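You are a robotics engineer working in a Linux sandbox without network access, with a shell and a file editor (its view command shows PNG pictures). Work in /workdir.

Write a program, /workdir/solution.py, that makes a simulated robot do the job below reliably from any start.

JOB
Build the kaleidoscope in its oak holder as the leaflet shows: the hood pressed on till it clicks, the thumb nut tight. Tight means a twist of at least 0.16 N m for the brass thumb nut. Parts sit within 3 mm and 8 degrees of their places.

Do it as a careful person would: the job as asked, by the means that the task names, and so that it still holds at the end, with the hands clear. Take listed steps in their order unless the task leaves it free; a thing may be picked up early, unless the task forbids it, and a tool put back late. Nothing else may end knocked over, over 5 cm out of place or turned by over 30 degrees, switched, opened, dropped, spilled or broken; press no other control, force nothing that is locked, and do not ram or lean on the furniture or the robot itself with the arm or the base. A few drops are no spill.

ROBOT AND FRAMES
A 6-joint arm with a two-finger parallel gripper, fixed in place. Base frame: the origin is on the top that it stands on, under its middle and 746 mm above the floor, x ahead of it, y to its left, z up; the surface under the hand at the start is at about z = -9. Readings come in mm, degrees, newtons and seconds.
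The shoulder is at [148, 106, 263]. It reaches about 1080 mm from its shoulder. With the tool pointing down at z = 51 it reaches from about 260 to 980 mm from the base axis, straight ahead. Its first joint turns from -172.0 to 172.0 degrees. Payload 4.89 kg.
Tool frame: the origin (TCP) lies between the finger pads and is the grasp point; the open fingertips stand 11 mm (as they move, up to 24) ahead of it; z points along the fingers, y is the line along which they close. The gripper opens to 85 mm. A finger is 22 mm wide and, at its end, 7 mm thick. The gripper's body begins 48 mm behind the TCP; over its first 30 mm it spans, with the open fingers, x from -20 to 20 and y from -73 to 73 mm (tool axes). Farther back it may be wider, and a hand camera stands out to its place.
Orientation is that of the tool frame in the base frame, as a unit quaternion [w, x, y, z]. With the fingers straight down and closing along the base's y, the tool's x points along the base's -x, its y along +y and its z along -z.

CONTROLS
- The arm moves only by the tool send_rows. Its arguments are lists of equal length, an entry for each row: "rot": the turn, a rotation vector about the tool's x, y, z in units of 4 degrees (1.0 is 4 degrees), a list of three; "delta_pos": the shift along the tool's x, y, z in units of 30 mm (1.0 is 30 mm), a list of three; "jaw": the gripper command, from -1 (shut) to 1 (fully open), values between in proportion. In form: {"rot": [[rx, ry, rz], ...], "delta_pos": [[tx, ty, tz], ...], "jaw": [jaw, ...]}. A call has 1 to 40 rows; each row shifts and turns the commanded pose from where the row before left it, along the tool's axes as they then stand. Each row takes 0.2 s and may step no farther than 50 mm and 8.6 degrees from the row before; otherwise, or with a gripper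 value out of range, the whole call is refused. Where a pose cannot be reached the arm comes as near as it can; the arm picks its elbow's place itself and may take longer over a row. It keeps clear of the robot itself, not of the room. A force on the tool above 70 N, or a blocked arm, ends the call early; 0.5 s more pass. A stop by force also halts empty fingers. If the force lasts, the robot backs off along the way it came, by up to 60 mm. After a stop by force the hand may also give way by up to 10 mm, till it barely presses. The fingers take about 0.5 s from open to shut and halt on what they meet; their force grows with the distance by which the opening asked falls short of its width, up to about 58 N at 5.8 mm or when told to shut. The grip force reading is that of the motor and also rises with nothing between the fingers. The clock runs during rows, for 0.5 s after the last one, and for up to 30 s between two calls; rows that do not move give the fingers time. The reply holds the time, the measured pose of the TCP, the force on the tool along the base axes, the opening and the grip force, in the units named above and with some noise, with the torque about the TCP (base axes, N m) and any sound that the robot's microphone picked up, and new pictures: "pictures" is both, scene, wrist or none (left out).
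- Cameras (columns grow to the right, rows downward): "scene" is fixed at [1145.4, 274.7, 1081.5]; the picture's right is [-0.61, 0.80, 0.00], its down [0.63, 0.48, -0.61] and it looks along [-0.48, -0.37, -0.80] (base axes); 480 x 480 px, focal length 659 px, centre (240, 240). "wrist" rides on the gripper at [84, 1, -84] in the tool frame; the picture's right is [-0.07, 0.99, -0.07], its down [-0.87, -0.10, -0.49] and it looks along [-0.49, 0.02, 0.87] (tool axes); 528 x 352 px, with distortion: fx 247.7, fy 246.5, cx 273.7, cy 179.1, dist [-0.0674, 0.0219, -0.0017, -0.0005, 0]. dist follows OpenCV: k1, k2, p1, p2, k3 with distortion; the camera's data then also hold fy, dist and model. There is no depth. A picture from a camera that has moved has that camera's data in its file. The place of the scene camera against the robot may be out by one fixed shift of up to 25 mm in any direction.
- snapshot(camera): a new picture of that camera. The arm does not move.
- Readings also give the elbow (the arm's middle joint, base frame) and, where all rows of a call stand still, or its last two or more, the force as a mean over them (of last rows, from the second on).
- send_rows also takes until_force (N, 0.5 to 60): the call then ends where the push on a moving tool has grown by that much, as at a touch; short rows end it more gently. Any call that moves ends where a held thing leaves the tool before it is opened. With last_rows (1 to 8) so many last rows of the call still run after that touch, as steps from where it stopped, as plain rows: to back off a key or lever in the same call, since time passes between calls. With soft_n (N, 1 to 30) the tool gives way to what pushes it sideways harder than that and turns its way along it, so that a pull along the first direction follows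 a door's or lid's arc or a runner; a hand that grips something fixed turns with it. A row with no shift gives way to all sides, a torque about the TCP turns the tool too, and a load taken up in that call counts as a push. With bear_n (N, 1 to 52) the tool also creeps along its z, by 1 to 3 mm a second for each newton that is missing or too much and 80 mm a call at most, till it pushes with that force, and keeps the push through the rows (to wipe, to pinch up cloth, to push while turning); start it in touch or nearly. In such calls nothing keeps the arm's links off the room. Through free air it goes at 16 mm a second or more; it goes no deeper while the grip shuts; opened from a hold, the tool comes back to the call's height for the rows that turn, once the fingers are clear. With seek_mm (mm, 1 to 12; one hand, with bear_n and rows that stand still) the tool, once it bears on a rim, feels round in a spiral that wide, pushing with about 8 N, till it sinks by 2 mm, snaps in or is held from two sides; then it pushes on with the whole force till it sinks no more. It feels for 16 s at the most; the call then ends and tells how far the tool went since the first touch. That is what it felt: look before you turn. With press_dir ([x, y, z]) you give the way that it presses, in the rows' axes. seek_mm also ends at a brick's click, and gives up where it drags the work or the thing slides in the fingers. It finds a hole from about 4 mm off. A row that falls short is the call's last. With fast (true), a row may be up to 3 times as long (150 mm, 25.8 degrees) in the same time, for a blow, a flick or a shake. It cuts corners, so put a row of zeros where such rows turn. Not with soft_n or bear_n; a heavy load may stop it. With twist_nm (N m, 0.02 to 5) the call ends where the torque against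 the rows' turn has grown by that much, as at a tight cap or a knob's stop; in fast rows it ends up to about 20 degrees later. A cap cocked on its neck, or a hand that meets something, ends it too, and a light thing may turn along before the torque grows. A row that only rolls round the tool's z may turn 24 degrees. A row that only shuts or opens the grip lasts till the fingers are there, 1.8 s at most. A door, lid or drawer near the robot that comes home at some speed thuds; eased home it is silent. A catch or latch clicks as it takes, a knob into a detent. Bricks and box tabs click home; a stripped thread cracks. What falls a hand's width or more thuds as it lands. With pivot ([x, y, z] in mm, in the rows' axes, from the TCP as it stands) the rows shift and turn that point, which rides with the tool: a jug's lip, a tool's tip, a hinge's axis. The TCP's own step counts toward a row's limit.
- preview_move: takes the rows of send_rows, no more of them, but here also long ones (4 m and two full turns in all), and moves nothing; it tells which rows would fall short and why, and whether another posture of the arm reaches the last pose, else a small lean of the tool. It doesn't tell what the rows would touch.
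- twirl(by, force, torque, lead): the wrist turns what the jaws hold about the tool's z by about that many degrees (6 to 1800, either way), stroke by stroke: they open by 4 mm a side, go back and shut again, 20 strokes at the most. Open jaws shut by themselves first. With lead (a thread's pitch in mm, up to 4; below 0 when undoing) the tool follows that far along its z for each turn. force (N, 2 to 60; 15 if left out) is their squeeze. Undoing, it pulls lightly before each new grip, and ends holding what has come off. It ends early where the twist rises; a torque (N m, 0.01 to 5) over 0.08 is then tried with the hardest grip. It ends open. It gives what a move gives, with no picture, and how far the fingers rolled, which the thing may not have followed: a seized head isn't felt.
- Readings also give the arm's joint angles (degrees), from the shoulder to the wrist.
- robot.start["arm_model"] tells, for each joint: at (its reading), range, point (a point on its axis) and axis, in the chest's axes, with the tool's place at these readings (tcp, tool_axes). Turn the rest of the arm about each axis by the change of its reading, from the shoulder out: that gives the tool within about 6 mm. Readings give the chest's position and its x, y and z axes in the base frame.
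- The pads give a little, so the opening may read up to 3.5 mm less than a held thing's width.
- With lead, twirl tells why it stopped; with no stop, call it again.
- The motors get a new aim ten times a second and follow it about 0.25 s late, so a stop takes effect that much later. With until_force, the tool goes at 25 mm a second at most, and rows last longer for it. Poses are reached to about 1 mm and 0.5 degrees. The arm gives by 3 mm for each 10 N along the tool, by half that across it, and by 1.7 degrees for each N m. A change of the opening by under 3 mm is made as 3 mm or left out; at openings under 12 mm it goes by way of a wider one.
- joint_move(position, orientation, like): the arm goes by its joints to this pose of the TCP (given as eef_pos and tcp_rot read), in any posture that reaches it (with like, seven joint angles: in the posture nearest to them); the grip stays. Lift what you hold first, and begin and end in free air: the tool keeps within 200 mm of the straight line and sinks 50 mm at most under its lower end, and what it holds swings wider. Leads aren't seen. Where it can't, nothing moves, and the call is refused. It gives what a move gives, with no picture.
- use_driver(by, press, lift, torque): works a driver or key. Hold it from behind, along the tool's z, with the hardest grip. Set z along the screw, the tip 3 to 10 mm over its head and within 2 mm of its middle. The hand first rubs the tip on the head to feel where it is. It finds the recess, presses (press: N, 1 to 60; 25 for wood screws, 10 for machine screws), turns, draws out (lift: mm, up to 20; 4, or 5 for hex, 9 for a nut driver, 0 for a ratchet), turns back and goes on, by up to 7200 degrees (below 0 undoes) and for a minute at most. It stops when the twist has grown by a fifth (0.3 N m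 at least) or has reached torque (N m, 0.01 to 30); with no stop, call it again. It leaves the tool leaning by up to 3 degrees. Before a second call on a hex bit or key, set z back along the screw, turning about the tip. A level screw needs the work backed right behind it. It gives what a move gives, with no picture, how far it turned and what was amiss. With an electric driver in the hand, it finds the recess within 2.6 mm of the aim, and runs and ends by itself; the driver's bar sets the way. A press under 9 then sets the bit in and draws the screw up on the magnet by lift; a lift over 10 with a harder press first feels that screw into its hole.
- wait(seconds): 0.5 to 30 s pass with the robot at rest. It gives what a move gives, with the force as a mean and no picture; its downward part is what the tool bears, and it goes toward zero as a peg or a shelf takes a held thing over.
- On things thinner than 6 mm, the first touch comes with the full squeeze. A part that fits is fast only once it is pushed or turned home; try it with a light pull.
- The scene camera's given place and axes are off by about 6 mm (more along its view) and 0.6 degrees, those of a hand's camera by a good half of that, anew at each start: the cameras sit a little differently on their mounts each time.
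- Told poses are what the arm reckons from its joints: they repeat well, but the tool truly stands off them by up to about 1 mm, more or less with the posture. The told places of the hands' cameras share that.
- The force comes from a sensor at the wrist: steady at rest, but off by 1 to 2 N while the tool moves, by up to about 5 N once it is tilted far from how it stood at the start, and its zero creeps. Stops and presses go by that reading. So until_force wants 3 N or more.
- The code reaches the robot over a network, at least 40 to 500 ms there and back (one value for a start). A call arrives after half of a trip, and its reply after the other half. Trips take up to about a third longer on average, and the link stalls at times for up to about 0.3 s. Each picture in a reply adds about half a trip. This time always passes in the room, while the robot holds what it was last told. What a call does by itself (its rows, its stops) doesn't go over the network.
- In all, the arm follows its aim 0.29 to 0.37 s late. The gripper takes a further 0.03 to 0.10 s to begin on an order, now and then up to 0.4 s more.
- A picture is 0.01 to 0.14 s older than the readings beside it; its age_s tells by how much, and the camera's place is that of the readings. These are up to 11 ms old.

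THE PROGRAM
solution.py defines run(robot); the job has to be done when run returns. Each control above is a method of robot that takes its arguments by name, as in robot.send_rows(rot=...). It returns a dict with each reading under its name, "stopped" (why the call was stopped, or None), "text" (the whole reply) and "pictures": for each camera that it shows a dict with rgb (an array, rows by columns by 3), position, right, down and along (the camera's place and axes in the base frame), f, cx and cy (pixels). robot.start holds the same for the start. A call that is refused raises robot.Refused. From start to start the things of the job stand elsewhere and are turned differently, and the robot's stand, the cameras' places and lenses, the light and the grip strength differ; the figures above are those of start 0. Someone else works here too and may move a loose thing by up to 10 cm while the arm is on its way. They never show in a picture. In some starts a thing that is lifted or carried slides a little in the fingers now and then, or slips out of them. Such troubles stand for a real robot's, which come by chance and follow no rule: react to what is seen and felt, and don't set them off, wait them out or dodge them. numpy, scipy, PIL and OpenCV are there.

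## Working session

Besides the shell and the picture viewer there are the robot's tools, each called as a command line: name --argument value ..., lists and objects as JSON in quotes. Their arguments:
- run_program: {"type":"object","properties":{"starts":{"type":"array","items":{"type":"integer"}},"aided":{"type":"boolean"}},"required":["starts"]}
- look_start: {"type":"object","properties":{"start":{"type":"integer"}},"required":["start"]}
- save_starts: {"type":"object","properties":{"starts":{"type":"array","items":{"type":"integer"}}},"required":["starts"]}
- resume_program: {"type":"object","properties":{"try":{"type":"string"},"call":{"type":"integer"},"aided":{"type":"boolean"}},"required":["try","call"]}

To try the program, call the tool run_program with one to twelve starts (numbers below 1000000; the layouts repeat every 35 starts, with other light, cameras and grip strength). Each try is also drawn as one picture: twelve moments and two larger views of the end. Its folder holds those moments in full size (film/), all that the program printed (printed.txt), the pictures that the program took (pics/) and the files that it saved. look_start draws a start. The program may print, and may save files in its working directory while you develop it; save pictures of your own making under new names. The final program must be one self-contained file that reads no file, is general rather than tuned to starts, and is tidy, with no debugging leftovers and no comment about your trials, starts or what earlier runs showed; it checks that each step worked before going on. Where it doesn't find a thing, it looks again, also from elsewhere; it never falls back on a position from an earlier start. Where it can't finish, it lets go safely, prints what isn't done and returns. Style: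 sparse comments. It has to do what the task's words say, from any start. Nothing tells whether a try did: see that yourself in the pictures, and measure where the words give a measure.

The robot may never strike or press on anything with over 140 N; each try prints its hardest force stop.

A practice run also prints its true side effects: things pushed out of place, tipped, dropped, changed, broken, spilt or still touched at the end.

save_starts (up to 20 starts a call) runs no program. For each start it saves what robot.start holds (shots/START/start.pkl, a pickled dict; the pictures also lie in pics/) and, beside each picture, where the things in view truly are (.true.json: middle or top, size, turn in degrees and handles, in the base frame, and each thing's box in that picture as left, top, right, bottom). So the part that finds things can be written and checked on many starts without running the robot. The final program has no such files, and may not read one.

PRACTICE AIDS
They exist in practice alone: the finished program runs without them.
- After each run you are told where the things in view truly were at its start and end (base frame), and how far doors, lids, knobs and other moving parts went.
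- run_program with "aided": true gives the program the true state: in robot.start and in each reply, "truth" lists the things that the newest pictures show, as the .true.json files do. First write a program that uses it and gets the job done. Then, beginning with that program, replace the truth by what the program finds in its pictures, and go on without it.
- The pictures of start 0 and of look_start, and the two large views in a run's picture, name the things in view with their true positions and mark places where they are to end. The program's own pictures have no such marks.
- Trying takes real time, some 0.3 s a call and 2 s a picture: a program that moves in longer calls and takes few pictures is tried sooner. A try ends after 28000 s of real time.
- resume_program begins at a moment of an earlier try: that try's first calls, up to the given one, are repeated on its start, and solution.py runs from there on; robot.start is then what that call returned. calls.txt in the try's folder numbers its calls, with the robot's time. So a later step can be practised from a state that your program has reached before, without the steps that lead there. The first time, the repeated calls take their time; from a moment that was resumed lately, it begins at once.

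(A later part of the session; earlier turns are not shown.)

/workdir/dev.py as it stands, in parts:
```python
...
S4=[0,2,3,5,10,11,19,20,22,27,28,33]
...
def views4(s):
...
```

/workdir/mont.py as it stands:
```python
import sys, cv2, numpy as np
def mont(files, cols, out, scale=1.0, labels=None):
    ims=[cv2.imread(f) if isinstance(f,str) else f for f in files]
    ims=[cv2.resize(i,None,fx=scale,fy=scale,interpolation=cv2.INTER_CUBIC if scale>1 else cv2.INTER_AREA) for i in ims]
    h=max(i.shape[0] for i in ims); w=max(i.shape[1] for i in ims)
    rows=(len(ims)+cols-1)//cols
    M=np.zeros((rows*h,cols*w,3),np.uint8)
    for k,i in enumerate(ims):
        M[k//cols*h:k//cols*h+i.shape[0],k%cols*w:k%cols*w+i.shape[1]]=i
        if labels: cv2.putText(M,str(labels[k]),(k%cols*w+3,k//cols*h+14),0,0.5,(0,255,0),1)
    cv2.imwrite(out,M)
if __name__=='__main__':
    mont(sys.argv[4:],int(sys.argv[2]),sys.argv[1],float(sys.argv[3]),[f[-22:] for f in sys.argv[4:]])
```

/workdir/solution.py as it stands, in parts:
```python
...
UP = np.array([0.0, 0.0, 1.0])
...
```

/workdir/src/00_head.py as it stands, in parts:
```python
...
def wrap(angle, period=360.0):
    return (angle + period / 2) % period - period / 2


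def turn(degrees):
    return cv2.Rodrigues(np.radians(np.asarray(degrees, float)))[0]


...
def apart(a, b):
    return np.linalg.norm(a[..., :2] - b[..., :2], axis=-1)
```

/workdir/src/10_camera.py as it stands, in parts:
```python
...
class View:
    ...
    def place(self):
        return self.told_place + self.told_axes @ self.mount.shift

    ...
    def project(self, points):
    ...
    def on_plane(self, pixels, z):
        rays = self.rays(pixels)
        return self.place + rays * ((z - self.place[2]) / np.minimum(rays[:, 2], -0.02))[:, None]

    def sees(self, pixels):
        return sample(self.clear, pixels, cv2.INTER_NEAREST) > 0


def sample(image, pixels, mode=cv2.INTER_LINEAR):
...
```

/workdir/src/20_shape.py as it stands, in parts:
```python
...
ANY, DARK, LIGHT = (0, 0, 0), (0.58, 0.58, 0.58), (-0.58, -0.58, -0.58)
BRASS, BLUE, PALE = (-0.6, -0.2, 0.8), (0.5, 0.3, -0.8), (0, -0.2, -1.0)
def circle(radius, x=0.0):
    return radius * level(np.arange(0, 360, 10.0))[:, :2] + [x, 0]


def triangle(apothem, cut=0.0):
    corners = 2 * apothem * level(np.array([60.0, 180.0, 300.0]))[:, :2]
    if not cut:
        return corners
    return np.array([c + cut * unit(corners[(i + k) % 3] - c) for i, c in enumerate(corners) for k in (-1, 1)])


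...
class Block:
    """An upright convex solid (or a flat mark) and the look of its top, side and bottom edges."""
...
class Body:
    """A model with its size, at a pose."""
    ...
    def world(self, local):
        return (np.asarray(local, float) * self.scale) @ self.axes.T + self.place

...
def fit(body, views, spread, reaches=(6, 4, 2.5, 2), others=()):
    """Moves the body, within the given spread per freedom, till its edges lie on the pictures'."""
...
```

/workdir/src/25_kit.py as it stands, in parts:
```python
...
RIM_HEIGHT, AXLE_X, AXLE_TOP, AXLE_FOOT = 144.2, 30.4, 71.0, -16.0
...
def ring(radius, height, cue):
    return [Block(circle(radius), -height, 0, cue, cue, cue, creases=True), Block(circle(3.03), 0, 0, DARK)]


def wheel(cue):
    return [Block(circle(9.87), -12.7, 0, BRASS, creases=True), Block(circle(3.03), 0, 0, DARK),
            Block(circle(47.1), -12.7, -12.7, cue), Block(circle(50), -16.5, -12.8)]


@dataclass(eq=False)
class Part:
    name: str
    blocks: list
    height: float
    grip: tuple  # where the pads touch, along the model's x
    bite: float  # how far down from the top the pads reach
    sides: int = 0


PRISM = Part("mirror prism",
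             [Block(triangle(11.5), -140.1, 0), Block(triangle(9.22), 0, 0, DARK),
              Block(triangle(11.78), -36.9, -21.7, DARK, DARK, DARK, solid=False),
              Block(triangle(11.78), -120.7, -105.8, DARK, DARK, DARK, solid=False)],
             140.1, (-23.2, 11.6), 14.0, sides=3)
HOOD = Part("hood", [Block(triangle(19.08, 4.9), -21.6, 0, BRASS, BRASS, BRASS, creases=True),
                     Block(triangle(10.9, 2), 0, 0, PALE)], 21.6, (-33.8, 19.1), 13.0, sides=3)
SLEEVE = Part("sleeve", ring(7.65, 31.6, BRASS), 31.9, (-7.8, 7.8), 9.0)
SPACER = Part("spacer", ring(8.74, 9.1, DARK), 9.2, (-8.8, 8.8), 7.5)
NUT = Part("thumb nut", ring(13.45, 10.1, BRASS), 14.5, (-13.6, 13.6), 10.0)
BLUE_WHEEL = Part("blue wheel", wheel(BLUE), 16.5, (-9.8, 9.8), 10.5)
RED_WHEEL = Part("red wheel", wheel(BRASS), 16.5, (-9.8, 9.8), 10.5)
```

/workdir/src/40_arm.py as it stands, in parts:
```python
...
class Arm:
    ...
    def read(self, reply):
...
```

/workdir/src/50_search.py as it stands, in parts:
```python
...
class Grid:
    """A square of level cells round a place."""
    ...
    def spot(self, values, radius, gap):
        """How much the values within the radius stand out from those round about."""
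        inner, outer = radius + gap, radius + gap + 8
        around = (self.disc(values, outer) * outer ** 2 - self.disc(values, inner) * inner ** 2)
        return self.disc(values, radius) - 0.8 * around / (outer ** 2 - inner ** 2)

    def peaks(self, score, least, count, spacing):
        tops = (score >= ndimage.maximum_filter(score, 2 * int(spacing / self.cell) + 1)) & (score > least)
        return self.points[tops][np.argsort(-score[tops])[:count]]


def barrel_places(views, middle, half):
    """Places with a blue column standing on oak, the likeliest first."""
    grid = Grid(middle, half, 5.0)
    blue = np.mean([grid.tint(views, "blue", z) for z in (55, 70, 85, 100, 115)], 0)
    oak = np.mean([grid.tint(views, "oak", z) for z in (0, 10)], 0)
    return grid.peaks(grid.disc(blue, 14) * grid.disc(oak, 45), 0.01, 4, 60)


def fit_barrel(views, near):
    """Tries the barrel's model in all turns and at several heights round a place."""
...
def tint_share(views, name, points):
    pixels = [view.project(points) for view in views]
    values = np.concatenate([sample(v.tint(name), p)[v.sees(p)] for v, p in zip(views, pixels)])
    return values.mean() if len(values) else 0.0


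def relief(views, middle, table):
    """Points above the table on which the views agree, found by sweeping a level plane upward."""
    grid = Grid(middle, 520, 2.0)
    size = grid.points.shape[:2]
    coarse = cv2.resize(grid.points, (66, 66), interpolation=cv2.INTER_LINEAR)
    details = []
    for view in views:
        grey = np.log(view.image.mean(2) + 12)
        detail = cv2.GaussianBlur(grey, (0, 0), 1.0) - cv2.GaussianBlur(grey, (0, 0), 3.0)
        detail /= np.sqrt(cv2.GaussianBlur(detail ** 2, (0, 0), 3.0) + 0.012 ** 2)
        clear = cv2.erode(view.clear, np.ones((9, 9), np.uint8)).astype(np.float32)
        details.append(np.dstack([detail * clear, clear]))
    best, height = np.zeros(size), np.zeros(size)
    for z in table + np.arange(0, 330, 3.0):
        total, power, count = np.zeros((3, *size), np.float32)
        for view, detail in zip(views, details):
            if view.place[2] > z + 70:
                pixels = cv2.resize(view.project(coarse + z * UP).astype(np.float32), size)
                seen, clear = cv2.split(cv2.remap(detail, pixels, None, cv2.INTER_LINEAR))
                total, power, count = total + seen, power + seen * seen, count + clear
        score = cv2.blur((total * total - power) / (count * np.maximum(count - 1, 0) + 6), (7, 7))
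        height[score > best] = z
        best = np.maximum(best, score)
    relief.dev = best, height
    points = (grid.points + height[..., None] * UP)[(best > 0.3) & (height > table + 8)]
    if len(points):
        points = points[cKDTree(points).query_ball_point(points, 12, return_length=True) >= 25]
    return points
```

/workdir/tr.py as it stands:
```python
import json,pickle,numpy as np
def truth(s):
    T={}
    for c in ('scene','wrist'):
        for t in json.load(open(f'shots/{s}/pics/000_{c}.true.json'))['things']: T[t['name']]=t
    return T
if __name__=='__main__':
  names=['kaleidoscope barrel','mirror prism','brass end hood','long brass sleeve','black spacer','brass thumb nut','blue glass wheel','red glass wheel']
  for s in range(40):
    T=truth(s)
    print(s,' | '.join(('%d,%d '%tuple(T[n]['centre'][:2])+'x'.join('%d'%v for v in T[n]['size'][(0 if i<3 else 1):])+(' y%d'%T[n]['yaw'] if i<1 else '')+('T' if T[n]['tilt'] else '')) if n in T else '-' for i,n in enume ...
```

View /workdir/tmp/a.png

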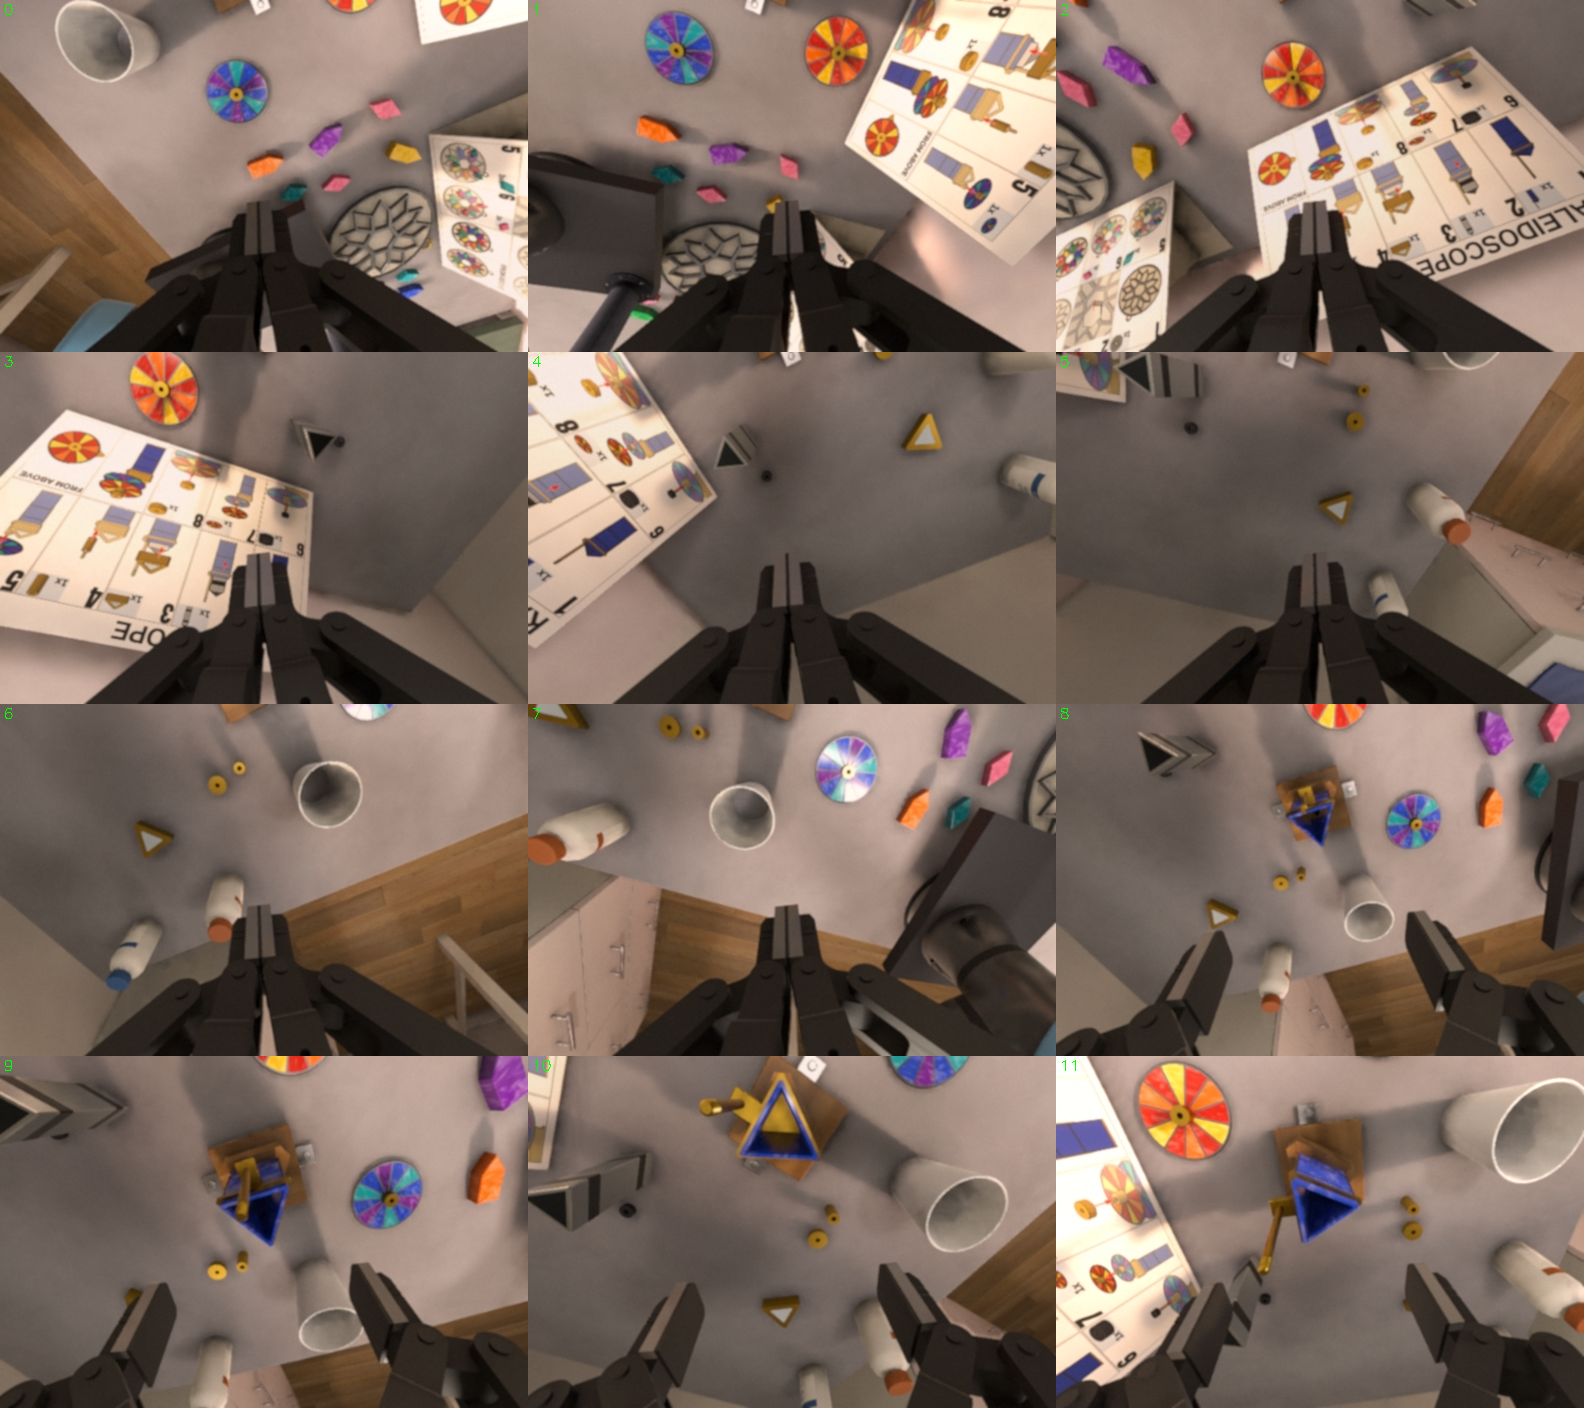

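```bash
cd /workdir
cat > t5.py <<'E'
exec(open('dev.py').read())
from tr import truth
print(sorted(int(apart(np.array(truth(s)['kaleidoscope barrel']['centre']),np.array([60,0]))) for s in range(40) if 'kaleidoscope barrel' in truth(s)))
ims=[]
for s in S4:
    V,T,S,P=views4(s); B=T['kaleidoscope barrel']; c=np.array(B['centre']); t=time.time()
    W=[V[i] for i in (9,10,11,14,15,16,17)]
    p=barrel_places(W,c+[40,30,0],120)[0]
    b=fit_barrel(W,p); t1=time.time()
    b2=fit(b,V[9:],[3,3,3,0,0,3,3,4])
    tz=T['mirror prism']['foot_top_z'][0]
    print(s,apart(p,c).round(),b.place-b2.place,b.scale[1:]/S[1:],(b2.scale[1:]/S[1:]-1)*100,round(wrap(b2.yaw-B['yaw']-90),1),round(b.match,2),round(b2.match,2),round(t1-t,1),'table',round(b2.place[2]-RIM_HEIGHT*b2.scale[2]-tz,1))
    if s in (0,5):
        g=np.stack(np.meshgrid(np.arange(-100,100,.5),np.arange(100,-100,-.5),[-RIM_HEIGHT+10]),-1)[:,:,0]
        for i in (10,17): ims.append(sample(V[i].rgb[:,:,::-1].copy(),V[i].project(b2.world(g))))
mont(ims,4,'tmp/a.png',1)
E
python3 t5.py; ls runs/005_start16/film | head -20
```

```text
[346, 538, 538, 540, 555, 560, 563, 564, 571, 576, 577, 581, 581, 594, 597, 616, 623, 656, 667, 680, 685, 685, 685, 696, 698, 703, 714, 730, 734, 753]
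0 20.0 [-0.    0.02 -0.05] [1. 1.] [-0.02 -0.19] -0.0 0.69 0.68 0.6 table 0.6
2 21.0 [0.   0.01 0.03] [1. 1.] [0.03 0.29] 0.3 0.77 0.77 0.6 table -0.1
3 16.0 [-0.   -0.05  0.12] [1.   1.01] [0.44 0.77] 0.3 0.74 0.73 0.6 table -2.2
5 16.0 [-0.01 -0.01 -0.07] [1.01 1.01] [0.73 0.57] 0.0 0.76 0.75 0.6 table -0.5
10 10.0 [-0.02 -0.   -0.05] [1. 1.] [ 0.3  -0.25] -0.0 0.8 0.79 0.6 table 0.6
11 11.0 [ 0.01  0.02 -0.02] [1. 1.] [-0.09 -0.02] -0.3 0.77 0.78 0.6 table -0.9
19 16.0 [ 0.03  0.03 -0.02] [1. 1.] [-0.21  0.2 ] -0.0 0.76 0.77 0.6 table -0.4
20 22.0 [-0.01 -0.01  0.03] [1. 1.] [-0.4  -0.05] 0.1 0.77 0.77 0.6 table 0.8
22 18.0 [ 0.03  0.04 -0.1 ] [1.   0.99] [-0.42 -0.75] -0.1 0.71 0.71 0.6 table 1.2
27 15.0 [-0.   -0.   -0.06] [1. 1.] [0.34 0.05] 0.1 0.79 0.8 0.6 table -0.4
28 16.0 [-0.01 -0.04  0.13] [1. 1.] [-0.17  0.31] 0.0 0.78 0.78 0.6 table -1.7
33 21.0 [-0.06  0.03 -0.05] [1. 1.] [-0.2  -0.29] 0.4 0.8 0.8 0.6 table 0.6
00_0s.png
01_21s.png
02_42s.png
03_64s.png
04_81s.png
05_100s.png
06_126s.png
07_155s.png
08_182s.png
09_217s.png
10_254s.png
11_399s.png
```

View /workdir/tmp/a.png

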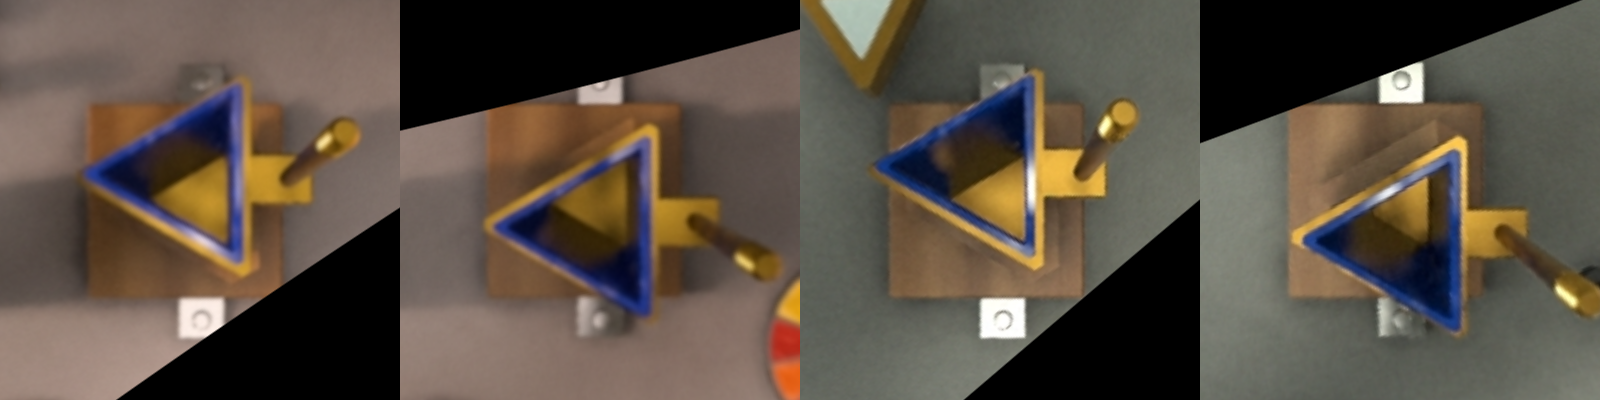

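```bash
cd /workdir && python3 mont.py tmp/a.png 3 1.1 runs/005_start16/film/{02_42s,03_64s,05_100s,07_155s,08_182s,09_217s}.png; cat > t6.py <<'E'
exec(open('dev.py').read())
ims=[]
for s in (27,0):
    V,T,S,P=views4(s)
    k=sorted(range(9),key=lambda i:np.linalg.norm(V[i].project(np.array([100,0,100.]))-[264,120]))[:3]
    for i in k:
        im=np.clip(V[i].rgb[:,:,::-1].astype(float)**.6*9,0,255).astype(np.uint8).copy(); ims.append(im)
    print(s,k)
mont(ims,3,'tmp/b.png',1)
E
python3 t6.py
```

```text
27 [7, 8, 0]
0 [0, 7, 8]
```

View /workdir/tmp/a.png

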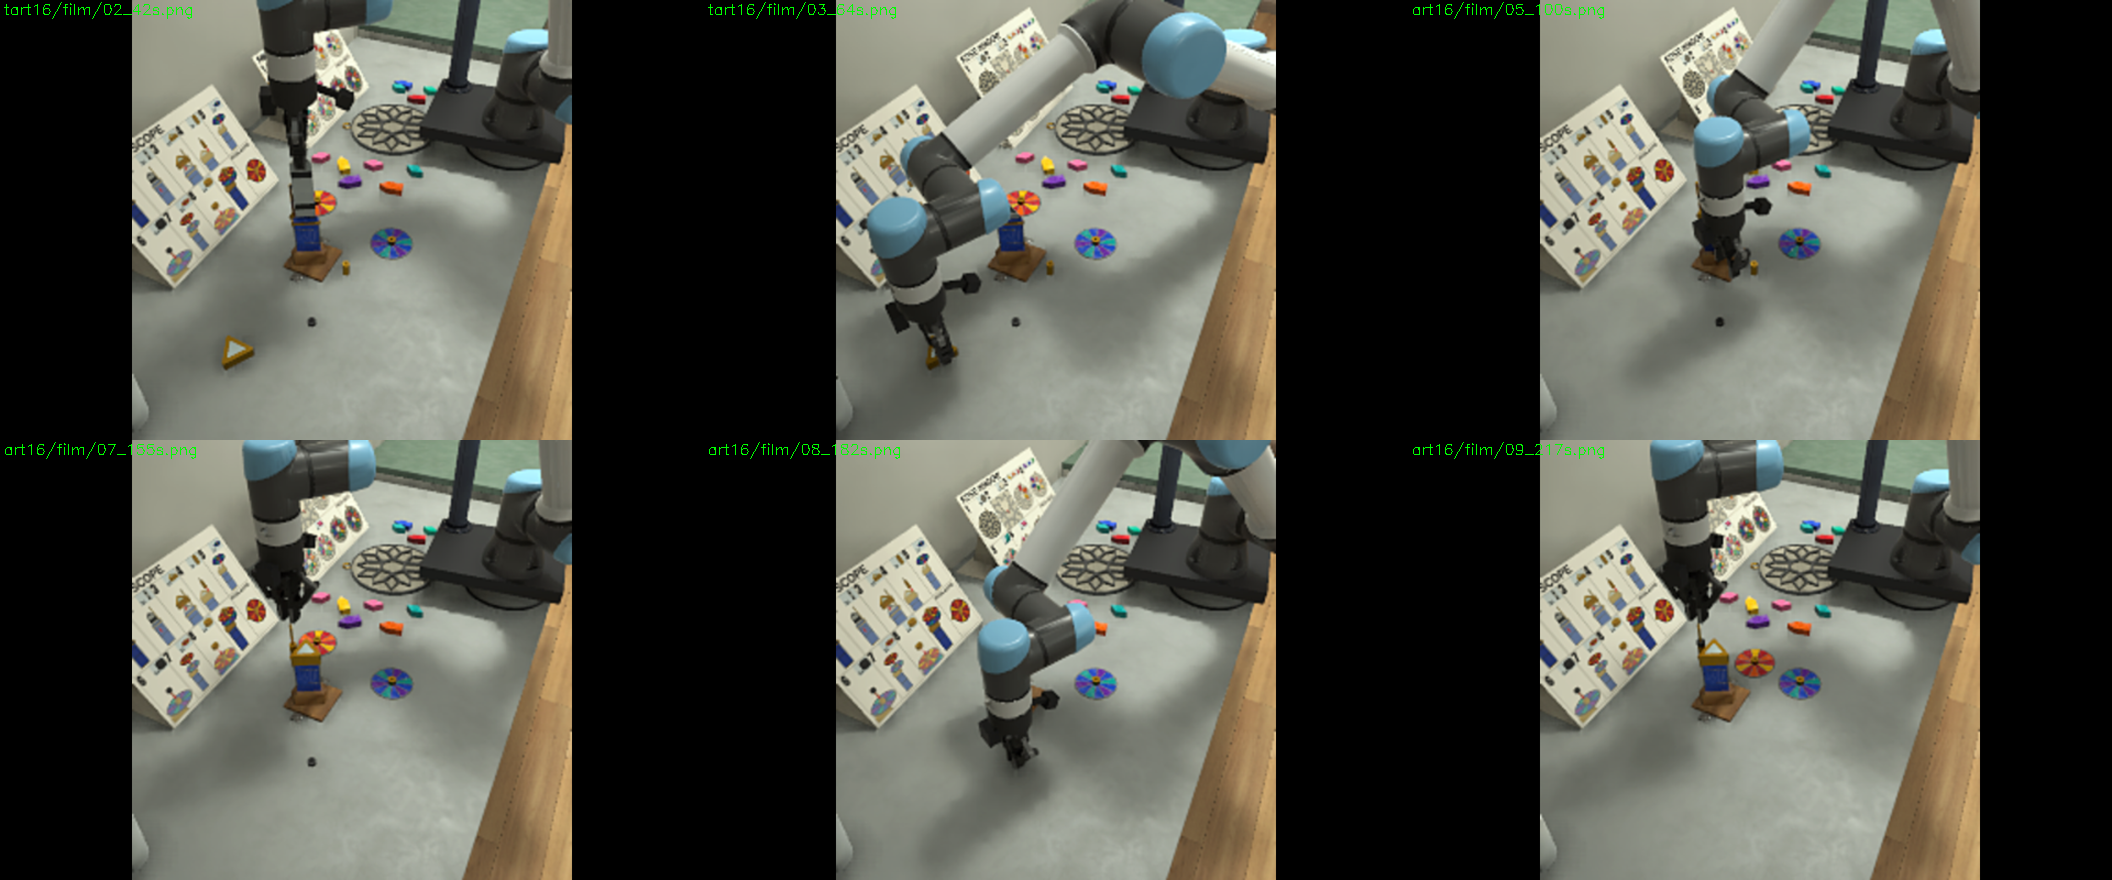

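View /workdir/tmp/b.png

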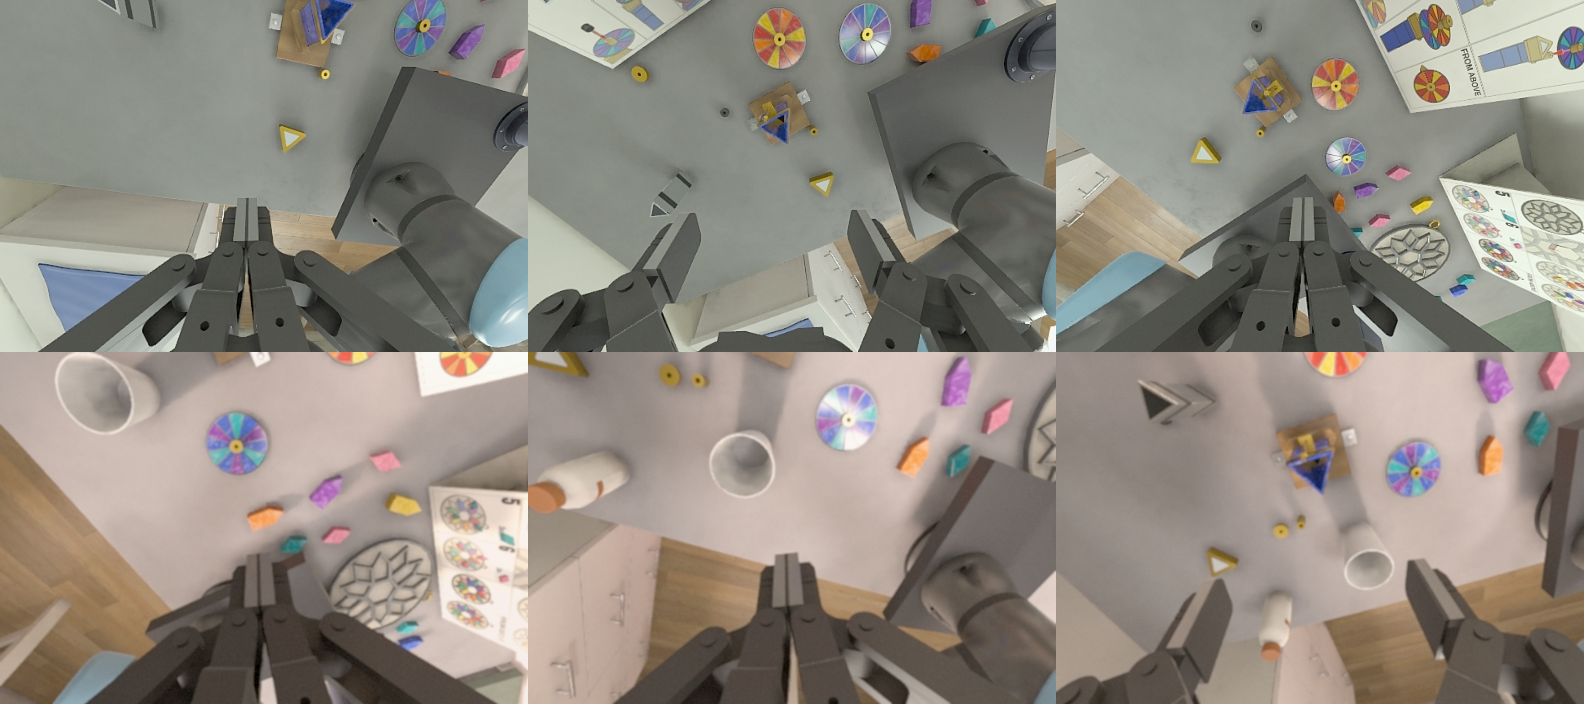

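```bash
cd /workdir && python3 - <<'E'
import re
p='src/25_kit.py'; s=open(p).read()
i=s.index('@dataclass(eq=False)')
s=s[:i]+'''@dataclass(eq=False)
class Part:
    name: str
    blocks: list
    height: float
    grip: tuple  # where the pads touch, along the model's x
    bite: float  # how far down from the top the pads reach
    seat: float  # height of its top over the barrel's rim when it is in place
    tint: str
    patch: np.ndarray  # points that show the tint from above
    sides: int = 0

    @property
    def radius(self):
        return max(np.linalg.norm(b.outline, axis=1).max() for b in self.blocks)


def flat(z, *outlines):
    return np.array([[*corner, z] for outline in outlines for corner in outline])


PRISM = Part("mirror prism",
             [Block(triangle(11.5), -140.1, 0), Block(triangle(9.22), 0, 0, DARK),
              Block(triangle(11.78), -36.9, -21.7, DARK, DARK, DARK, solid=False),
              Block(triangle(11.78), -120.7, -105.8, DARK, DARK, DARK, solid=False)],
             140.1, (-23.2, 11.6), 13.0, 12.0, "black", flat(0, circle(6)), sides=3)
HOOD = Part("hood", [Block(triangle(19.08, 4.9), -21.6, 0, BRASS, BRASS, BRASS, creases=True),
                     Block(triangle(10.9, 2), 0, 0, PALE)],
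            21.6, (-33.8, 19.1), 14.0, 13.8, "brass", flat(0, triangle(15, 4), triangle(15, 18)), sides=3)
SLEEVE = Part("sleeve", ring(7.65, 31.6, BRASS), 31.9, (-7.8, 7.8), 9.0, 16.0, "brass", flat(0, circle(5.4)))
BLUE_WHEEL = Part("blue wheel", wheel(BLUE), 16.5, (-9.8, 9.8), 10.5, 32.5, "cool", flat(-12.7, circle(20), circle(40)))
SPACER = Part("spacer", ring(8.74, 9.1, DARK), 9.2, (-8.8, 8.8), 7.2, 41.7, "black", flat(0, circle(6)))
RED_WHEEL = Part("red wheel", wheel(BRASS), 16.5, (-9.8, 9.8), 10.5, 58.2, "warm", flat(-12.7, circle(20), circle(40)))
NUT = Part("thumb nut", ring(13.45, 10.1, BRASS), 14.5, (-13.6, 13.6), 9.5, 73.4, "brass", flat(0, circle(6), circle(11)))
ORDER = PRISM, HOOD, SLEEVE, BLUE_WHEEL, SPACER, RED_WHEEL, NUT
'''
open(p,'w').write(s)
p='src/50_search.py'; s=open(p).read()
s=s.replace('''def relief(''','''def sightings(part, views, middle, half, scale, table, others):
    """Fits of the part's model, standing upright, wherever its colour shows round a place."""
    grid = Grid(middle, half, 2.0)
    top = table + part.height * scale[2]
    radius = np.linalg.norm(part.patch[:, :2], axis=1).max() * scale[0]
    tint = grid.tint(views, part.tint, top + part.patch[0, 2] * scale[2])
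    score = grid.spot(tint, radius, part.radius * scale[0] - radius + 3)
    for place in grid.peaks(score, 0.1, 6, 14):
        guesses = [Body(part.blocks, scale, place + top * UP, turn([0, 0, yaw]))
                   for yaw in (range(0, 120, 20) if part.sides else [0])]
        near = [v for v in views if v.sees(v.project(guesses[0].place[None]))[0]]
        if near:
            spread = [5, 5, 1, 0, 0, 10 * bool(part.sides), 0, 0]
            yield max((fit(g, near, spread, (5, 3, 2), others) for g in guesses), key=lambda b: b.match)


def relief(''')
open(p,'w').write(s)
E
cat >> dev.py <<'E'
NAMES={'mirror prism':'mirror prism','hood':'brass end hood','sleeve':'long brass sleeve','blue wheel':'blue glass wheel','spacer':'black spacer','red wheel':'red glass wheel','thumb nut':'brass thumb nut'}
E
cat > t6.py <<'E'
exec(open('dev.py').read())
for s in S4:
    V,T,S,P=views4(s); c=np.array(T['kaleidoscope barrel']['centre'])
    if s==27: print('plate',V[7].on_plane([[412,67],[337,236]],100),V[8].on_plane([[347,91],[388,236],[500,50]],100))
    b=fit_barrel(V[9:],c); tz=b.place[2]-RIM_HEIGHT*b.scale[2]; t=time.time(); out=[]
    for part in ORDER:
        tp=np.array(T[NAMES[part.name]]['centre'])
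        L=list(sightings(part,V,c,450,b.scale,tz,[b]))
        f=lambda l:'%.2f/%.2f'%max([(x.match,tint_share(V,part.tint,x.world(part.patch))) for x in l],default=(0,0))
        out.append(part.name[:3]+' '+f([x for x in L if apart(x.place,tp)<11])+' '+f([x for x in L if apart(x.place,tp)>=11]))
    print(s,' | '.join(out).replace('0.','.'),round(time.time()-t,1))
E
python3 t6.py
```

```text
0 mir .80/1.00 .20/.92 | hoo .83/.98 .31/.67 | sle .83/.97 .31/1.00 | blu .92/.89 .25/.41 | spa .70/.88 .30/.37 | red .83/.99 .24/.54 | thu .83/.99 .42/.75 4.4
2 mir .91/.98 .22/.61 | hoo .81/1.00 .28/.75 | sle .84/.94 .44/1.00 | blu .95/.88 .28/.22 | spa .94/.99 .34/.43 | red .92/.97 .29/.35 | thu .90/1.00 .44/.66 5.6
3 mir .86/1.00 .26/.65 | hoo .75/.97 .30/.72 | sle .82/.75 .44/.82 | blu .91/.78 .26/.31 | spa .88/.88 .33/.56 | red .86/.96 .21/.38 | thu .83/.97 .42/.99 5.3
5 mir .86/.97 .26/.97 | hoo .86/1.00 .33/.84 | sle .90/1.00 .31/.81 | blu .91/.81 .22/.31 | spa .82/.41 .38/.76 | red .86/.94 .34/.39 | thu .90/1.00 .31/.64 5.2
10 mir .89/1.00 .42/.60 | hoo .89/1.00 .32/.83 | sle .89/.99 .47/.94 | blu .97/.98 .40/.32 | spa .86/.96 .41/.90 | red .91/.93 .33/.45 | thu .90/1.00 .44/.75 4.9
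11 mir .85/.94 .24/.35 | hoo .83/.94 .28/.77 | sle .89/.93 .47/.70 | blu .95/.86 .34/.34 | spa .93/.83 .45/.40 | red .89/.98 .26/.42 | thu .91/.90 .38/.96 4.8
19 mir .91/1.00 .29/.36 | hoo .84/.99 .26/.30 | sle .85/.90 .36/.81 | blu .93/.85 .19/.36 | spa .86/1.00 .36/.78 | red .84/.98 .23/.32 | thu .87/.99 .43/.52 4.4
20 mir .96/1.00 .32/.62 | hoo .91/1.00 .29/.65 | sle .82/1.00 .43/.92 | blu .95/.98 .28/.31 | spa .91/.70 .34/.70 | red .89/.99 .28/.47 | thu .86/.96 .42/.55 4.1
22 mir .76/.89 .36/.35 | hoo .78/.97 .29/.82 | sle .83/.71 .47/.75 | blu .95/.92 .23/.24 | spa .86/.84 .31/.61 | red .77/.98 .25/.52 | thu .83/.99 .44/.72 5.3
plate [[ 156.12 -214.89  100.  ]
 [ 150.49  119.3   100.  ]] [[ 149.06 -220.47  100.  ]
 [ 147.73  117.75  100.  ]
 [ -77.21 -173.46  100.  ]]
27 mir .95/.97 .27/.74 | hoo .93/1.00 .47/.80 | sle .86/1.00 .54/1.00 | blu .97/.80 .30/.21 | spa .93/.98 .37/.24 | red .94/.99 .26/.58 | thu .91/1.00 .44/.66 5.2
28 mir .91/.92 .25/.77 | hoo .81/.83 .33/.86 | sle .80/.82 .41/.80 | blu .94/.94 .28/.26 | spa .84/.89 .31/.80 | red .82/.97 .21/.63 | thu .85/.89 .42/.49 4.3
33 mir .91/1.00 .36/.59 | hoo .88/1.00 .34/.62 | sle .87/.80 .29/.78 | blu .93/.79 .34/.35 | spa .87/.98 .45/.49 | red .89/.97 .33/.41 | thu .89/.98 .48/.93 5.1
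```

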